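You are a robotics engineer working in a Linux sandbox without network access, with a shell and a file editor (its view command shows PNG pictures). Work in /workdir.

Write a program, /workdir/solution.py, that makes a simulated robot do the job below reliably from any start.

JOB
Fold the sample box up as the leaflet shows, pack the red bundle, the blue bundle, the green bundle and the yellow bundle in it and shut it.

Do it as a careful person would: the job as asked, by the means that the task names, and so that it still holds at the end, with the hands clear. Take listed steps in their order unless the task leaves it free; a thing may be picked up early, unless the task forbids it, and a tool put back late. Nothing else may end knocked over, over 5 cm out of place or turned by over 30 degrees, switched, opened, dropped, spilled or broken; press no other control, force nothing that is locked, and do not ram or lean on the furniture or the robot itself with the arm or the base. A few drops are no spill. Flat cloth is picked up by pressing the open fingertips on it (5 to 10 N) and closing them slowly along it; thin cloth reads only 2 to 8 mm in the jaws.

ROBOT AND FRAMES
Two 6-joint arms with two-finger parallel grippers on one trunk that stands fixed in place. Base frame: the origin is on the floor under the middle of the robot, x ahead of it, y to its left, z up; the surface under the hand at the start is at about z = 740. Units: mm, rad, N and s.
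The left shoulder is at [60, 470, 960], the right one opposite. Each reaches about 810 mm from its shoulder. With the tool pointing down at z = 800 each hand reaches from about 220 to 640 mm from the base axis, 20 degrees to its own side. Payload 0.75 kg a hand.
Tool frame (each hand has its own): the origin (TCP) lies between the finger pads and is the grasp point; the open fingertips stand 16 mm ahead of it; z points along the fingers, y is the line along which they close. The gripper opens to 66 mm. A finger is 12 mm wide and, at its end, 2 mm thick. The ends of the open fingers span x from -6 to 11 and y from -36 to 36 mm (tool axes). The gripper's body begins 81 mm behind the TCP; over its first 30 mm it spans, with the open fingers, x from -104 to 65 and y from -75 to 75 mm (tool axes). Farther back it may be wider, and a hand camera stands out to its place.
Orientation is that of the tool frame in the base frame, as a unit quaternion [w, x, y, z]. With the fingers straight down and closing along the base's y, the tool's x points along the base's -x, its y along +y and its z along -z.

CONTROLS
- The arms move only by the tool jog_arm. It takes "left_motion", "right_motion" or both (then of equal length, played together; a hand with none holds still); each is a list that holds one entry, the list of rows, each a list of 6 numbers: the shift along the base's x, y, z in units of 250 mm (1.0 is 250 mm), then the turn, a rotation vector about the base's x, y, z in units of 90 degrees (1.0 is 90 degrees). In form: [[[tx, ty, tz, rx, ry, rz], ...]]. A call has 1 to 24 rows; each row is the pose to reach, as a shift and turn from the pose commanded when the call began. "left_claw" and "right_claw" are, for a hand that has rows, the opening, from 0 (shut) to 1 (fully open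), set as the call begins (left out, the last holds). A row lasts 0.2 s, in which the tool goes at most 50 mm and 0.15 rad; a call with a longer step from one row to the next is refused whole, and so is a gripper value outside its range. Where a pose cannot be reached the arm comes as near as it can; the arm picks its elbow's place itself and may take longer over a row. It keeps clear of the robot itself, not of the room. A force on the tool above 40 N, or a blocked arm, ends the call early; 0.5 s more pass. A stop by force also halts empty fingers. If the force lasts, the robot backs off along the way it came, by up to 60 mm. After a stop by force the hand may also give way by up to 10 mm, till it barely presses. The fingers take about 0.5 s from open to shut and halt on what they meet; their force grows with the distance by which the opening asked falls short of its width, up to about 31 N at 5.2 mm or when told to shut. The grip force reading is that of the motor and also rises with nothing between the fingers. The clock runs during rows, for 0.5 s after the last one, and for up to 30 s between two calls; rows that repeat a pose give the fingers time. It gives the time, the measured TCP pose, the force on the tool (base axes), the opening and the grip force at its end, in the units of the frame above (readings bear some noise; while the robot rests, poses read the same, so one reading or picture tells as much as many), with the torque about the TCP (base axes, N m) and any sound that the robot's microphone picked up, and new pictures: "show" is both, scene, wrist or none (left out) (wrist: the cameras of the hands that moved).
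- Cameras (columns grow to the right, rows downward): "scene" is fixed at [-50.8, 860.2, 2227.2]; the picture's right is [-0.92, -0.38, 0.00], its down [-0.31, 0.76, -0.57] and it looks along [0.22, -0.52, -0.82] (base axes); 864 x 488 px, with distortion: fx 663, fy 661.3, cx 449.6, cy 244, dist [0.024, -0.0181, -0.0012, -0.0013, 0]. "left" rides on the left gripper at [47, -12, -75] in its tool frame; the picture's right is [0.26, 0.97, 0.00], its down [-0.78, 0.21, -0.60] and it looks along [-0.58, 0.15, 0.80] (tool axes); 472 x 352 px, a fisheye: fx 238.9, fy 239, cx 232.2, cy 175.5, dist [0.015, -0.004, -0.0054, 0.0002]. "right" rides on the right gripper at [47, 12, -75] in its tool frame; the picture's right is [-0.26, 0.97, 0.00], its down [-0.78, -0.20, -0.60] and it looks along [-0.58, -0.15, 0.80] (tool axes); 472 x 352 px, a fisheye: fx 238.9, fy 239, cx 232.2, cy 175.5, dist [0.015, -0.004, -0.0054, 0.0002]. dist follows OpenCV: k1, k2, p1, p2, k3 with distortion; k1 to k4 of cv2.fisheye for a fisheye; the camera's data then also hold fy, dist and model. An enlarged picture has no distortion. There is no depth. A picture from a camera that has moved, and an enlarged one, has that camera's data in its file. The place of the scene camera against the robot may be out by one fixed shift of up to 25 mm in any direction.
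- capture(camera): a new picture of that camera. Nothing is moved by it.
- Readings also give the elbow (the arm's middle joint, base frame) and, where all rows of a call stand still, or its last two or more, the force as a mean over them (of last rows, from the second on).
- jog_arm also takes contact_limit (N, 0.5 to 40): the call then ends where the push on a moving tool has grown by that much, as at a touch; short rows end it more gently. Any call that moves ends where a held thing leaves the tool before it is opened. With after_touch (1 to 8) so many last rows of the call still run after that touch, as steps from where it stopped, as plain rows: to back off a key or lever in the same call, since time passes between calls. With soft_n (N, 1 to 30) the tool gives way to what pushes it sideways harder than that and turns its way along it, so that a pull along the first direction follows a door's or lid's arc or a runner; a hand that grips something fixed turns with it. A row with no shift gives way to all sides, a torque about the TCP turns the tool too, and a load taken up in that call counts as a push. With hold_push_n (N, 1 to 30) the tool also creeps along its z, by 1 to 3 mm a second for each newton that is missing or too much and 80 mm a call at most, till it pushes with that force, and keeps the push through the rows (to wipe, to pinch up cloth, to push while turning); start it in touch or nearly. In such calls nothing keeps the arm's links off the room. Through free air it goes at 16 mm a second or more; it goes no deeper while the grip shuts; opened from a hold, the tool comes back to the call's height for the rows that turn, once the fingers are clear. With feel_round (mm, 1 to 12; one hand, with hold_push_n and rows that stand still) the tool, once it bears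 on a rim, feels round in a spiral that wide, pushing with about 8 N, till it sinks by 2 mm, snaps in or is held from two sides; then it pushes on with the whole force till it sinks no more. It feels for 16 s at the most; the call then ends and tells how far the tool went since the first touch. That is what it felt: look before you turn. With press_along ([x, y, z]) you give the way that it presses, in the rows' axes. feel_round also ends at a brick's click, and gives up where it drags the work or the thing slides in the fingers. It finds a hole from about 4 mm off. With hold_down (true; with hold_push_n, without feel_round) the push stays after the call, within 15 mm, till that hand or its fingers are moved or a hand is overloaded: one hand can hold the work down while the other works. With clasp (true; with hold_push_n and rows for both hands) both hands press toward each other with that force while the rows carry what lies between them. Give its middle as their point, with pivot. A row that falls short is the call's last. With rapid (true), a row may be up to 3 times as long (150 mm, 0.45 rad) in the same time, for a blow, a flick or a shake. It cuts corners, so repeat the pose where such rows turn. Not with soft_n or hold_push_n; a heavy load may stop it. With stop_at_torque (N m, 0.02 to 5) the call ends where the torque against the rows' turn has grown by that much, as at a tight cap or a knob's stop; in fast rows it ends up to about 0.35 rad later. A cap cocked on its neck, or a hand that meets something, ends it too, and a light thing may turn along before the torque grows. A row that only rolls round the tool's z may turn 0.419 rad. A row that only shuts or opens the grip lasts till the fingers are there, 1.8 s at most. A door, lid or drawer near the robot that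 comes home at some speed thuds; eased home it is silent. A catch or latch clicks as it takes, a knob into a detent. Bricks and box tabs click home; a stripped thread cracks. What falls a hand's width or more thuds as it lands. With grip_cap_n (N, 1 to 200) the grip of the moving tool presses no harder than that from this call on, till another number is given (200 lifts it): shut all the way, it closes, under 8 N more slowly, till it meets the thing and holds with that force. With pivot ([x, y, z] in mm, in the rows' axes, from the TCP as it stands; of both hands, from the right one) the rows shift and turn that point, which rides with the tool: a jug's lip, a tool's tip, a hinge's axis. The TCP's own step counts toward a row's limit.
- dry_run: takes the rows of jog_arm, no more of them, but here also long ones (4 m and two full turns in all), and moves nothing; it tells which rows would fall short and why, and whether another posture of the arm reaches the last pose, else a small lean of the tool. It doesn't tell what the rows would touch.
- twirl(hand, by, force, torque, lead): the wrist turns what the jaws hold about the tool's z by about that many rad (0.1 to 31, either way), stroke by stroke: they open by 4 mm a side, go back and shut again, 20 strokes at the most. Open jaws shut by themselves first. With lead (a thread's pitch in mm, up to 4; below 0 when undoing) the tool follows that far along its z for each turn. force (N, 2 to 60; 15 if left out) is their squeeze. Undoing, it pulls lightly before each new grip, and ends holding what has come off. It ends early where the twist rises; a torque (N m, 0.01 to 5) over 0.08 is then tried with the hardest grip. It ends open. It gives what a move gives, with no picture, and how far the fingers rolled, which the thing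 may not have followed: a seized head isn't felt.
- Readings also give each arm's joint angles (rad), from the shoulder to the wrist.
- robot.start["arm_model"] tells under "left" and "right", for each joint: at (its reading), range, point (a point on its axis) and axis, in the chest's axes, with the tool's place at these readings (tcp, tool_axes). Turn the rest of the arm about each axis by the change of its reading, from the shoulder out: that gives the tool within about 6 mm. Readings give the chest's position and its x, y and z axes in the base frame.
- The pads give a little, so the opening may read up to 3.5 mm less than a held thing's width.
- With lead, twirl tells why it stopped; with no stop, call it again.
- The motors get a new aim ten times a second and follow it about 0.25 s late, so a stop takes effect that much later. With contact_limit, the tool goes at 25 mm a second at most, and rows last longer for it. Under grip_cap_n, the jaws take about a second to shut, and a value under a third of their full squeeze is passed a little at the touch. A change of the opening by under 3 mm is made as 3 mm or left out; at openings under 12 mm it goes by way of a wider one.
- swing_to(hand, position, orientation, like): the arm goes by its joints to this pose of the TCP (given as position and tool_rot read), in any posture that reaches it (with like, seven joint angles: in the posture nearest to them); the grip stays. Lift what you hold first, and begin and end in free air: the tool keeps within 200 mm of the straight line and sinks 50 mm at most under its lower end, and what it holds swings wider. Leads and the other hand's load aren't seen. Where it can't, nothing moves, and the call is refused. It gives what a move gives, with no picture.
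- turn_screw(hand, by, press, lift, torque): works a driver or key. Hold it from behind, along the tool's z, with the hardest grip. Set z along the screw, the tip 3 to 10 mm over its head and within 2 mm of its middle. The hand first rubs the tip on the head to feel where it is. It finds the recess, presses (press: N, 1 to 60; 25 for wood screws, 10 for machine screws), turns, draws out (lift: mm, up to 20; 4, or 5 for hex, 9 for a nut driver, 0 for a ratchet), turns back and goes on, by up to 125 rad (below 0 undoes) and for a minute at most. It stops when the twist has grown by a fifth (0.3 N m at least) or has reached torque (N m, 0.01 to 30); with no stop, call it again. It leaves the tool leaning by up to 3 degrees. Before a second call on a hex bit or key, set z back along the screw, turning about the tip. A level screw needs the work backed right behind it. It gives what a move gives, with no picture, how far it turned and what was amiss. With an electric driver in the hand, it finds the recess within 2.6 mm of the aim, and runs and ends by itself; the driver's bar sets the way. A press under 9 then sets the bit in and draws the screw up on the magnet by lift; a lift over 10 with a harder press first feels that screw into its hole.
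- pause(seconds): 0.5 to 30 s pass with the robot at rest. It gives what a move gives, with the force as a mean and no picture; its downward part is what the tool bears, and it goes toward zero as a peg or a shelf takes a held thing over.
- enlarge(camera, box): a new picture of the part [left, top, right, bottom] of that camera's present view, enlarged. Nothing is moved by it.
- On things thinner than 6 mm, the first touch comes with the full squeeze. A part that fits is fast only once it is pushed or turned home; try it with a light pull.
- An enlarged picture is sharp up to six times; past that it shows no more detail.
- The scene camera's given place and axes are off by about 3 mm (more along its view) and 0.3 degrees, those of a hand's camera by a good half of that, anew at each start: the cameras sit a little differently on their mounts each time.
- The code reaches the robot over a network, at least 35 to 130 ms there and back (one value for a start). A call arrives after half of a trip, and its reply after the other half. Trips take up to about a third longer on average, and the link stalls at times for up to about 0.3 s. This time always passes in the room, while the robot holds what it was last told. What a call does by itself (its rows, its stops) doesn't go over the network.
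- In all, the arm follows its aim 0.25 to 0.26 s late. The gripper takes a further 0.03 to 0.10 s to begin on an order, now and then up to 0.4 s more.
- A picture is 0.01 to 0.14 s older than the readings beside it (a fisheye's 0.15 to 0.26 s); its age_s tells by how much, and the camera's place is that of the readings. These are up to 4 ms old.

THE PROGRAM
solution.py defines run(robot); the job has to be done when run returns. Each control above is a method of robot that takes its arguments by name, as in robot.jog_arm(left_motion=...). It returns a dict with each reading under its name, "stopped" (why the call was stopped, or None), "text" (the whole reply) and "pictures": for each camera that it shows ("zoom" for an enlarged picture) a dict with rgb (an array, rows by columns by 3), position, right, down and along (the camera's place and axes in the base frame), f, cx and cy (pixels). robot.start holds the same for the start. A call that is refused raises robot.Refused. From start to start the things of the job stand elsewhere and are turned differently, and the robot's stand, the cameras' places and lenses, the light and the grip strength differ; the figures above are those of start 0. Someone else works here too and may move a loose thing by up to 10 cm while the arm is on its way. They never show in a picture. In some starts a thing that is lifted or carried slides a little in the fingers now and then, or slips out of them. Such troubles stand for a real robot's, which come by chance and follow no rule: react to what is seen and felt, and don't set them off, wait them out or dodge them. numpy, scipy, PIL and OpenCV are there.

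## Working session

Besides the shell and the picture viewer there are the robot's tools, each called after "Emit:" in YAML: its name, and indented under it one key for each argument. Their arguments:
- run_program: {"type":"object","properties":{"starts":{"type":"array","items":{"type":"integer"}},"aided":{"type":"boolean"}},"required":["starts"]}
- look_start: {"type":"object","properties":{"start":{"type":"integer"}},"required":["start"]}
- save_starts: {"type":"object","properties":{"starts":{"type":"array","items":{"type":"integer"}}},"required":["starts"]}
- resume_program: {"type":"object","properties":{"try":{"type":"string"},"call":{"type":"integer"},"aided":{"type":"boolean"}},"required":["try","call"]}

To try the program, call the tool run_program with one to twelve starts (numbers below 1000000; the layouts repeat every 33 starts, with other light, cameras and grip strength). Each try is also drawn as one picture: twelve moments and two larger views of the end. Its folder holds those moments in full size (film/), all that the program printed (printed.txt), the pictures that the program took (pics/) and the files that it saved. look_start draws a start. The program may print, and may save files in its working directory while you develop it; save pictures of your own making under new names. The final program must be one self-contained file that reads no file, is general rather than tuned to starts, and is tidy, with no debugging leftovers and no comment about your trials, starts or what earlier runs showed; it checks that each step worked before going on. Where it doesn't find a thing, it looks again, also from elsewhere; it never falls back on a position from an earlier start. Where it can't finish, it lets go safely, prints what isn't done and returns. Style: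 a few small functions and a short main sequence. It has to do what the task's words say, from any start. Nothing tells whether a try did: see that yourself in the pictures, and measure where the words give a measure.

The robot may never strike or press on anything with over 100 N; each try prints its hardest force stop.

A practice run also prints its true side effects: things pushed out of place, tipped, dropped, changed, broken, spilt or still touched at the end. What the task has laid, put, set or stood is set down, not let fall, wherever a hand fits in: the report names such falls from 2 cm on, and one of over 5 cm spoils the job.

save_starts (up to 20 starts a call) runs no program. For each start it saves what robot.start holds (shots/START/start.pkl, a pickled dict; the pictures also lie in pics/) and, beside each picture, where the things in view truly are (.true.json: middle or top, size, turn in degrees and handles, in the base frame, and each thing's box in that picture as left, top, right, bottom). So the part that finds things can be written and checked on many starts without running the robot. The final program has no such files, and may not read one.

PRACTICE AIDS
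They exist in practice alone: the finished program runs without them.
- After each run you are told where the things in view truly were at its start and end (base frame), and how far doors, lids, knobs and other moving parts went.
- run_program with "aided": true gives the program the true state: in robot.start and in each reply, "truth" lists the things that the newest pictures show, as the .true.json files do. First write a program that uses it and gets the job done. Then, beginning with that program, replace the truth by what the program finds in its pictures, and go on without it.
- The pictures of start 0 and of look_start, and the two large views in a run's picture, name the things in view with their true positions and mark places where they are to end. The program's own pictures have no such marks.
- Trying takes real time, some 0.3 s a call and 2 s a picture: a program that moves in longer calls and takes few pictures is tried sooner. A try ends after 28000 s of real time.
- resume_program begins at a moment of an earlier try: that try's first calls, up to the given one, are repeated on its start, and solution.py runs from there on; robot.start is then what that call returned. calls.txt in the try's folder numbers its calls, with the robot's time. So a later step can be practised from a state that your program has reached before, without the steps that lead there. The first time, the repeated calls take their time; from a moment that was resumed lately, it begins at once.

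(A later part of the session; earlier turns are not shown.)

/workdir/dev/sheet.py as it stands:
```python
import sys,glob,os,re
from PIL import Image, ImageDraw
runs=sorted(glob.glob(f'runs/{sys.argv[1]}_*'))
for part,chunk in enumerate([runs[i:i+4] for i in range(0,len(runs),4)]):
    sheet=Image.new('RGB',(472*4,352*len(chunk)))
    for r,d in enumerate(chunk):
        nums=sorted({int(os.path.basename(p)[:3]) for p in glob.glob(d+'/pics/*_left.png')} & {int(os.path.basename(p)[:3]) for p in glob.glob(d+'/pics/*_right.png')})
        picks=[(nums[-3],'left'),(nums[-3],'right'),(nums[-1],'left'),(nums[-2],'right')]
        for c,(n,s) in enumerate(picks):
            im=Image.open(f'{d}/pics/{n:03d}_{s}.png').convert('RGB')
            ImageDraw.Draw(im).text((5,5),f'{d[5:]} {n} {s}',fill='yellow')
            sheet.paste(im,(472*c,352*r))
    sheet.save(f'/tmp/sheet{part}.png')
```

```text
truly, at the start (base frame, mm): sample box middle [443.0, 116.0, 741.0], turned -179.0 degrees; bundle middle [328.0, 359.0, 752.0], turned 4.0 degrees; sample box inside top [443.0, 114.0, 743.0], turned -179.0 degrees; bundle middle [439.0, 422.0, 752.0], turned 55.0 degrees; bundle middle [312.0, -268.0, 752.0], turned -19.0 degrees; bundle middle [539.0, -316.0, 752.0], turned 130.0 degrees; sample box right lid wing middle [338.0, -117.0, 741.0], turned to 0.0 degrees (shut 90.0, open 0.0); sample box right back ear middle [325.0, -3.0, 741.0], turned to 0.0 degrees (shut 90.0, open 0.0); sample box lid middle [449.0, -111.0, 741.0], turned to 0.0 degrees (shut 90.0, open 0.0); sample box back wall middle [446.0, 0.0, 741.0], turned to -0.0 degrees (shut 90.0, open 0.0); sample box lid flap middle [452.0, -218.0, 741.0], turned to 0.0 degrees (shut 90.0, open 0.0); sample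 box right front ear middle [320.0, 231.0, 741.0], turned to -0.0 degrees (shut 90.0, open 0.0); sample box front wall middle [441.0, 232.0, 741.0], turned to -0.0 degrees (shut 90.0, open 0.0); sample box wall top middle [440.0, 260.0, 741.0], turned to -0.0 degrees (shut 90.0, open 0.0); sample box inner wall middle [439.0, 288.0, 741.0], turned to 0.0 degrees (shut 90.0, open 0.0); sample box right side middle [322.0, 113.0, 741.0], turned to 0.0 degrees (shut 90.0, open 0.0)
truly, at the end (base frame, mm): sample box middle [410.0, 44.0, 741.0], turned -180.0 degrees; bundle middle [328.0, 359.0, 752.0], turned 4.0 degrees; sample box inside top [410.0, 42.0, 743.0], turned -180.0 degrees; bundle middle [439.0, 422.0, 752.0], turned 55.0 degrees; bundle middle [277.0, -410.0, 752.0], turned 2.0 degrees; bundle middle [539.0, -399.0, 752.0], turned -179.0 degrees; sample box inner wall middle [409.0, 154.0, 803.0], turned to 79.7 degrees (shut 90.0, open 0.0); sample box left back ear middle [479.0, -43.0, 766.0], turned to 90.9 degrees (shut 90.0, open 0.0); sample box wall top middle [409.0, 168.0, 783.0], turned to 0.4 degrees (shut 90.0, open 0.0); sample box right front ear middle [342.0, 134.0, 766.0], turned to 87.0 degrees (shut 90.0, open 0.0); sample box front wall middle [410.0, 151.0, 761.0], turned to 52.0 degrees (shut 90.0, open 0.0); sample box back wall middle [410.0, -72.0, 742.0], turned to 1.9 degrees (shut 90.0, open 0.0); sample box left side middle [507.0, 44.0, 766.0], turned to 89.6 degrees (shut 90.0, open 0.0); sample box right back ear middle [341.0, -43.0, 766.0], turned to 92.5 degrees (shut 90.0, open 0.0); sample box left lid wing middle [521.0, -186.0, 751.0], turned to 18.8 degrees (shut 90.0, open 0.0); sample box lid middle [411.0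, -183.0, 744.0], turned to -1.0 degrees (shut 90.0, open 0.0)
truly, parts that move: sample box right lid wing turns from 90 (shut) to 0 (open) degrees: 0 at the start, 0 to 42.8 on the way, 16 at the end; sample box right back ear turns from 90 (shut) to 0 (open) degrees: 0 at the start, -55.5 to 162.8 on the way, 92.5 at the end; sample box lid turns from 90 (shut) to 0 (open) degrees: 0 at the start, -1.6 to 0 on the way, -1 at the end; sample box back wall turns from 90 (shut) to 0 (open) degrees: -0 at the start, -0 to 19.4 on the way, 1.9 at the end; sample box lid flap turns from 90 (shut) to 0 (open) degrees: 0 at the start, 0 to 42.4 on the way, 20.4 at the end; sample box right front ear turns from 90 (shut) to 0 (open) degrees: -0 at the start, -55.5 to 149.6 on the way, 87 at the end; sample box front wall turns from 90 (shut) to 0 (open) degrees: -0 at the start, -0.1 to 90.5 on the way, 52 at the end; sample box wall top turns from 90 (shut) to 0 (open) degrees: -0 at the start, -0.4 to 13.9 on the way, 0.4 at the end
Trouble in trying to fold the front wall: stopped in row 5 (left hand): the force on the tool passed its limit at 40 N (the readings are from after the stop); the commanded pose is now the measured one
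Trouble in trying to fold the front wall: stopped in row 4 (left hand): the held thing left the tool; the commanded pose is now the measured one
Trouble in trying to fold the front wall: stopped in row 4 (left hand): the held thing left the tool; the commanded pose is now the measured one
Trouble in trying to fold the front wall: stopped in row 4 (left hand): the held thing left the tool; the commanded pose is now the measured one
Stopped: could not fold the front wall. Not done: roll the front wall over, raise the back wall, fold the wings and the flap in, pack the bundles, shut the box.

start 1078: the program ran to its end; ended at 1127 s after 507 calls; force stops 0; side effects: none; picture: runs/084_start1078/film.png
truly, at the start (base frame, mm): sample box middle [466.0, 52.0, 741.0], turned -178.0 degrees; bundle middle [358.0, 374.0, 752.0], turned 55.0 degrees; sample box inside top [466.0, 51.0, 743.0], turned -178.0 degrees; bundle middle [468.0, 373.0, 752.0], turned -111.0 degrees; bundle middle [384.0, -366.0, 752.0], turned 105.0 degrees; bundle middle [566.0, -363.0, 752.0], turned 108.0 degrees; sample box right back ear middle [350.0, -68.0, 741.0], turned to 0.0 degrees (shut 90.0, open 0.0); sample box right lid wing middle [365.0, -183.0, 741.0], turned to 0.0 degrees (shut 90.0, open 0.0); sample box back wall middle [471.0, -64.0, 741.0], turned to -0.0 degrees (shut 90.0, open 0.0); sample box lid middle [476.0, -175.0, 741.0], turned to 0.0 degrees (shut 90.0, open 0.0); sample box right side middle [345.0, 47.0, 741.0], turned to 0.0 degrees (shut 90.0, open 0.0); sample box right front ear middle [340.0, 165.0, 741.0], turned to -0.0 degrees (shut 90.0, open 0.0); sample box lid flap middle [480.0, -281.0, 741.0], turned to 0.0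 degrees (shut 90.0, open 0.0); sample box front wall middle [461.0, 169.0, 741.0], turned to -0.0 degrees (shut 90.0, open 0.0); sample box wall top middle [460.0, 196.0, 741.0], turned to -0.0 degrees (shut 90.0, open 0.0); sample box inner wall middle [458.0, 224.0, 741.0], turned to 0.0 degrees (shut 90.0, open 0.0)
truly, at the end (base frame, mm): sample box wall top middle [388.0, 104.0, 791.0], turned to 87.8 degrees (shut 90.0, open 0.0); sample box lid flap middle [388.0, 95.0, 770.0], turned to 86.9 degrees (shut 90.0, open 0.0); sample box front wall middle [388.0, 107.0, 766.0], turned to 89.4 degrees (shut 90.0, open 0.0); sample box inner wall middle [388.0, 100.0, 767.0], turned to 91.3 degrees (shut 90.0, open 0.0); sample box back wall middle [390.0, -78.0, 766.0], turned to 87.5 degrees (shut 90.0, open 0.0); sample box lid middle [389.0, 8.0, 790.0], turned to 92.8 degrees (shut 90.0, open 0.0); sample box right lid wing middle [299.0, 10.0, 771.0], turned to 95.1 degrees (shut 90.0, open 0.0); sample box right side middle [293.0, 14.0, 766.0], turned to 91.4 degrees (shut 90.0, open 0.0); sample box left side middle [486.0, 16.0, 766.0], turned to 90.0 degrees (shut 90.0, open 0.0); leaflet middle [793.0, 9.0, 873.0], turned -89.0 degrees
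truly, parts that move: sample box right back ear turns from 90 (shut) to 0 (open) degrees: 0 at the start, -69.8 to 164.2 on the way, 90.3 at the end; sample box right lid wing turns from 90 (shut) to 0 (open) degrees: 0 at the start, 0 to 163.4 on the way, 95.1 at the end; sample box back wall turns from 90 (shut) to 0 (open) degrees: -0 at the start, -0.1 to 90.5 on the way, 87.5 at the end; sample box lid turns from 90 (shut) to 0 (open) degrees: 0 at the start, -1.1 to 92.8 on the way, 92.8 at the end; sample box right side turns from 90 (shut) to 0 (open) degrees: 0 at the start, 0 to 158.2 on the way, 91.4 at the end; sample box right front ear turns from 90 (shut) to 0 (open) degrees: -0 at the start, -69.8 to 152.6 on the way, 89.6 at the end; sample box lid flap turns from 90 (shut) to 0 (open) degrees: 0 at the start, 0 to 112.9 on the way, 86.9 at the end; sample box front wall turns from 90 (shut) to 0 (open) degrees: -0 at the start, -0.1 to 90.5 on the way, 89.4 at the end
The box is folded, packed and shut.

start 1150: the program ran to its end; ended at 1031 s after 468 calls; force stops 0; side effects: none; picture: runs/084_start1150/film.png
truly, at the start (base frame, mm): sample box middle [409.0, -71.0, 741.0], turned 31.0 degrees; bundle middle [633.0, 291.0, 752.0], turned 128.0 degrees; sample box inside top [408.0, -69.0, 743.0], turned 31.0 degrees; bundle middle [427.0, 497.0, 752.0], turned 52.0 degrees; bundle middle [392.0, -345.0, 752.0], turned -71.0 degrees; bundle middle [620.0, -361.0, 752.0], turned -169.0 degrees; sample box left front ear middle [365.0, -234.0, 741.0], turned to -0.0 degrees (shut 90.0, open 0.0); sample box lid middle [293.0, 125.0, 741.0], turned to -0.0 degrees (shut 90.0, open 0.0); sample box back wall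 middle [350.0, 29.0, 741.0], turned to -0.0 degrees (shut 90.0, open 0.0); sample box left side middle [305.0, -133.0, 741.0], turned to 0.0 degrees (shut 90.0, open 0.0); sample box front wall middle [468.0, -171.0, 741.0], turned to -0.0 degrees (shut 90.0, open 0.0); sample box right lid wing middle [387.0, 184.0, 741.0], turned to 0.0 degrees (shut 90.0, open 0.0); sample box wall top middle [483.0, -195.0, 741.0], turned to -0.0 degrees (shut 90.0, open 0.0); sample box right back ear middle [454.0, 90.0, 741.0], turned to 0.0 degrees (shut 90.0, open 0.0); sample box inner wall middle [497.0, -218.0, 741.0], turned to -0.0 degrees (shut 90.0, open 0.0); sample box left lid wing middle [196.0, 71.0, 741.0], turned to 0.0 degrees (shut 90.0, open 0.0)
truly, at the end (base frame, mm): sample box middle [385.0, -14.0, 741.0], turned 1.0 degrees; sample box wall top middle [386.0, -102.0, 791.0], turned to 88.7 degrees (shut 90.0, open 0.0); sample box lid flap middle [386.0, -94.0, 770.0], turned to 87.0 degrees (shut 90.0, open 0.0); sample box front wall middle [386.0, -105.0, 766.0], turned to 89.4 degrees (shut 90.0, open 0.0); sample box back wall middle [383.0, 79.0, 766.0], turned to 87.4 degrees (shut 90.0, open 0.0); sample box inner wall middle [386.0, -98.0, 767.0], turned to 90.5 degrees (shut 90.0, open 0.0); sample box lid middle [384.0, -7.0, 790.0], turned to 92.7 degrees (shut 90.0, open 0.0); sample box right side middle [481.0, -12.0, 766.0], turned to 90.0 degrees (shut 90.0, open 0.0); sample box left side middle [288.0, -15.0, 766.0], turned to 89.9 degrees (shut 90.0, open 0.0); leaflet middle [782.0, 13.0, 873.0], turned -92.0 degrees
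truly, parts that move: sample box left front ear turns from 90 (shut) to 0 (open) degrees: -0 at the start, -41.8 to 150.2 on the way, 89.6 at the end; sample box lid turns from 90 (shut) to 0 (open) degrees: -0 at the start, -1.1 to 92.7 on the way, 92.7 at the end; sample box back wall turns from 90 (shut) to 0 (open) degrees: -0 at the start, -0 to 90.5 on the way, 87.4 at the end; sample box left side turns from 90 (shut) to 0 (open) degrees: 0 at the start, 0 to 150.1 on the way, 89.9 at the end; sample box front wall turns from 90 (shut) to 0 (open) degrees: -0 at the start, -0.1 to 90.5 on the way, 89.4 at the end; sample box right lid wing turns from 90 (shut) to 0 (open) degrees: 0 at the start, 0 to 165.7 on the way, 95.9 at the end; sample box wall top turns from 90 (shut) to 0 (open) degrees: -0 at the start, -0.1 to 97.4 on the way, 88.7 at the end; sample box right back ear turns from 90 (shut) to 0 (open) degrees: 0 at the start, -74.9 to 157.5 on the way, 89.4 at the end
The box is folded, packed and shut.
```

```bash
cd /workdir; cmp solution.py src/final.py && echo same; python3 dev/sheet.py 084; ls -la /tmp/sheet*.png; wc -l src/*.py; ls runs | tail -15
```

```text
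same
-rw-r--r-- 1 agent agent 3705619 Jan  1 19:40 /tmp/sheet0.png
-rw-r--r-- 1 agent agent 3728540 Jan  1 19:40 /tmp/sheet1.png
-rw-r--r-- 1 agent agent 3605984 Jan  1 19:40 /tmp/sheet2.png
   249 src/1_blank.py
   239 src/2_arms.py
   302 src/3_sight.py
   497 src/4_fold.py
   189 src/5_pack.py
   195 src/6_main.py
  1671 src/final.py
  3342 total
081_start1045
082_start1045
083_start1045
084_start1055
084_start1056
084_start1057
084_start1058
084_start1059
084_start1060
084_start1061
084_start1062
084_start1063
084_start1066
084_start1078
084_start1150
```

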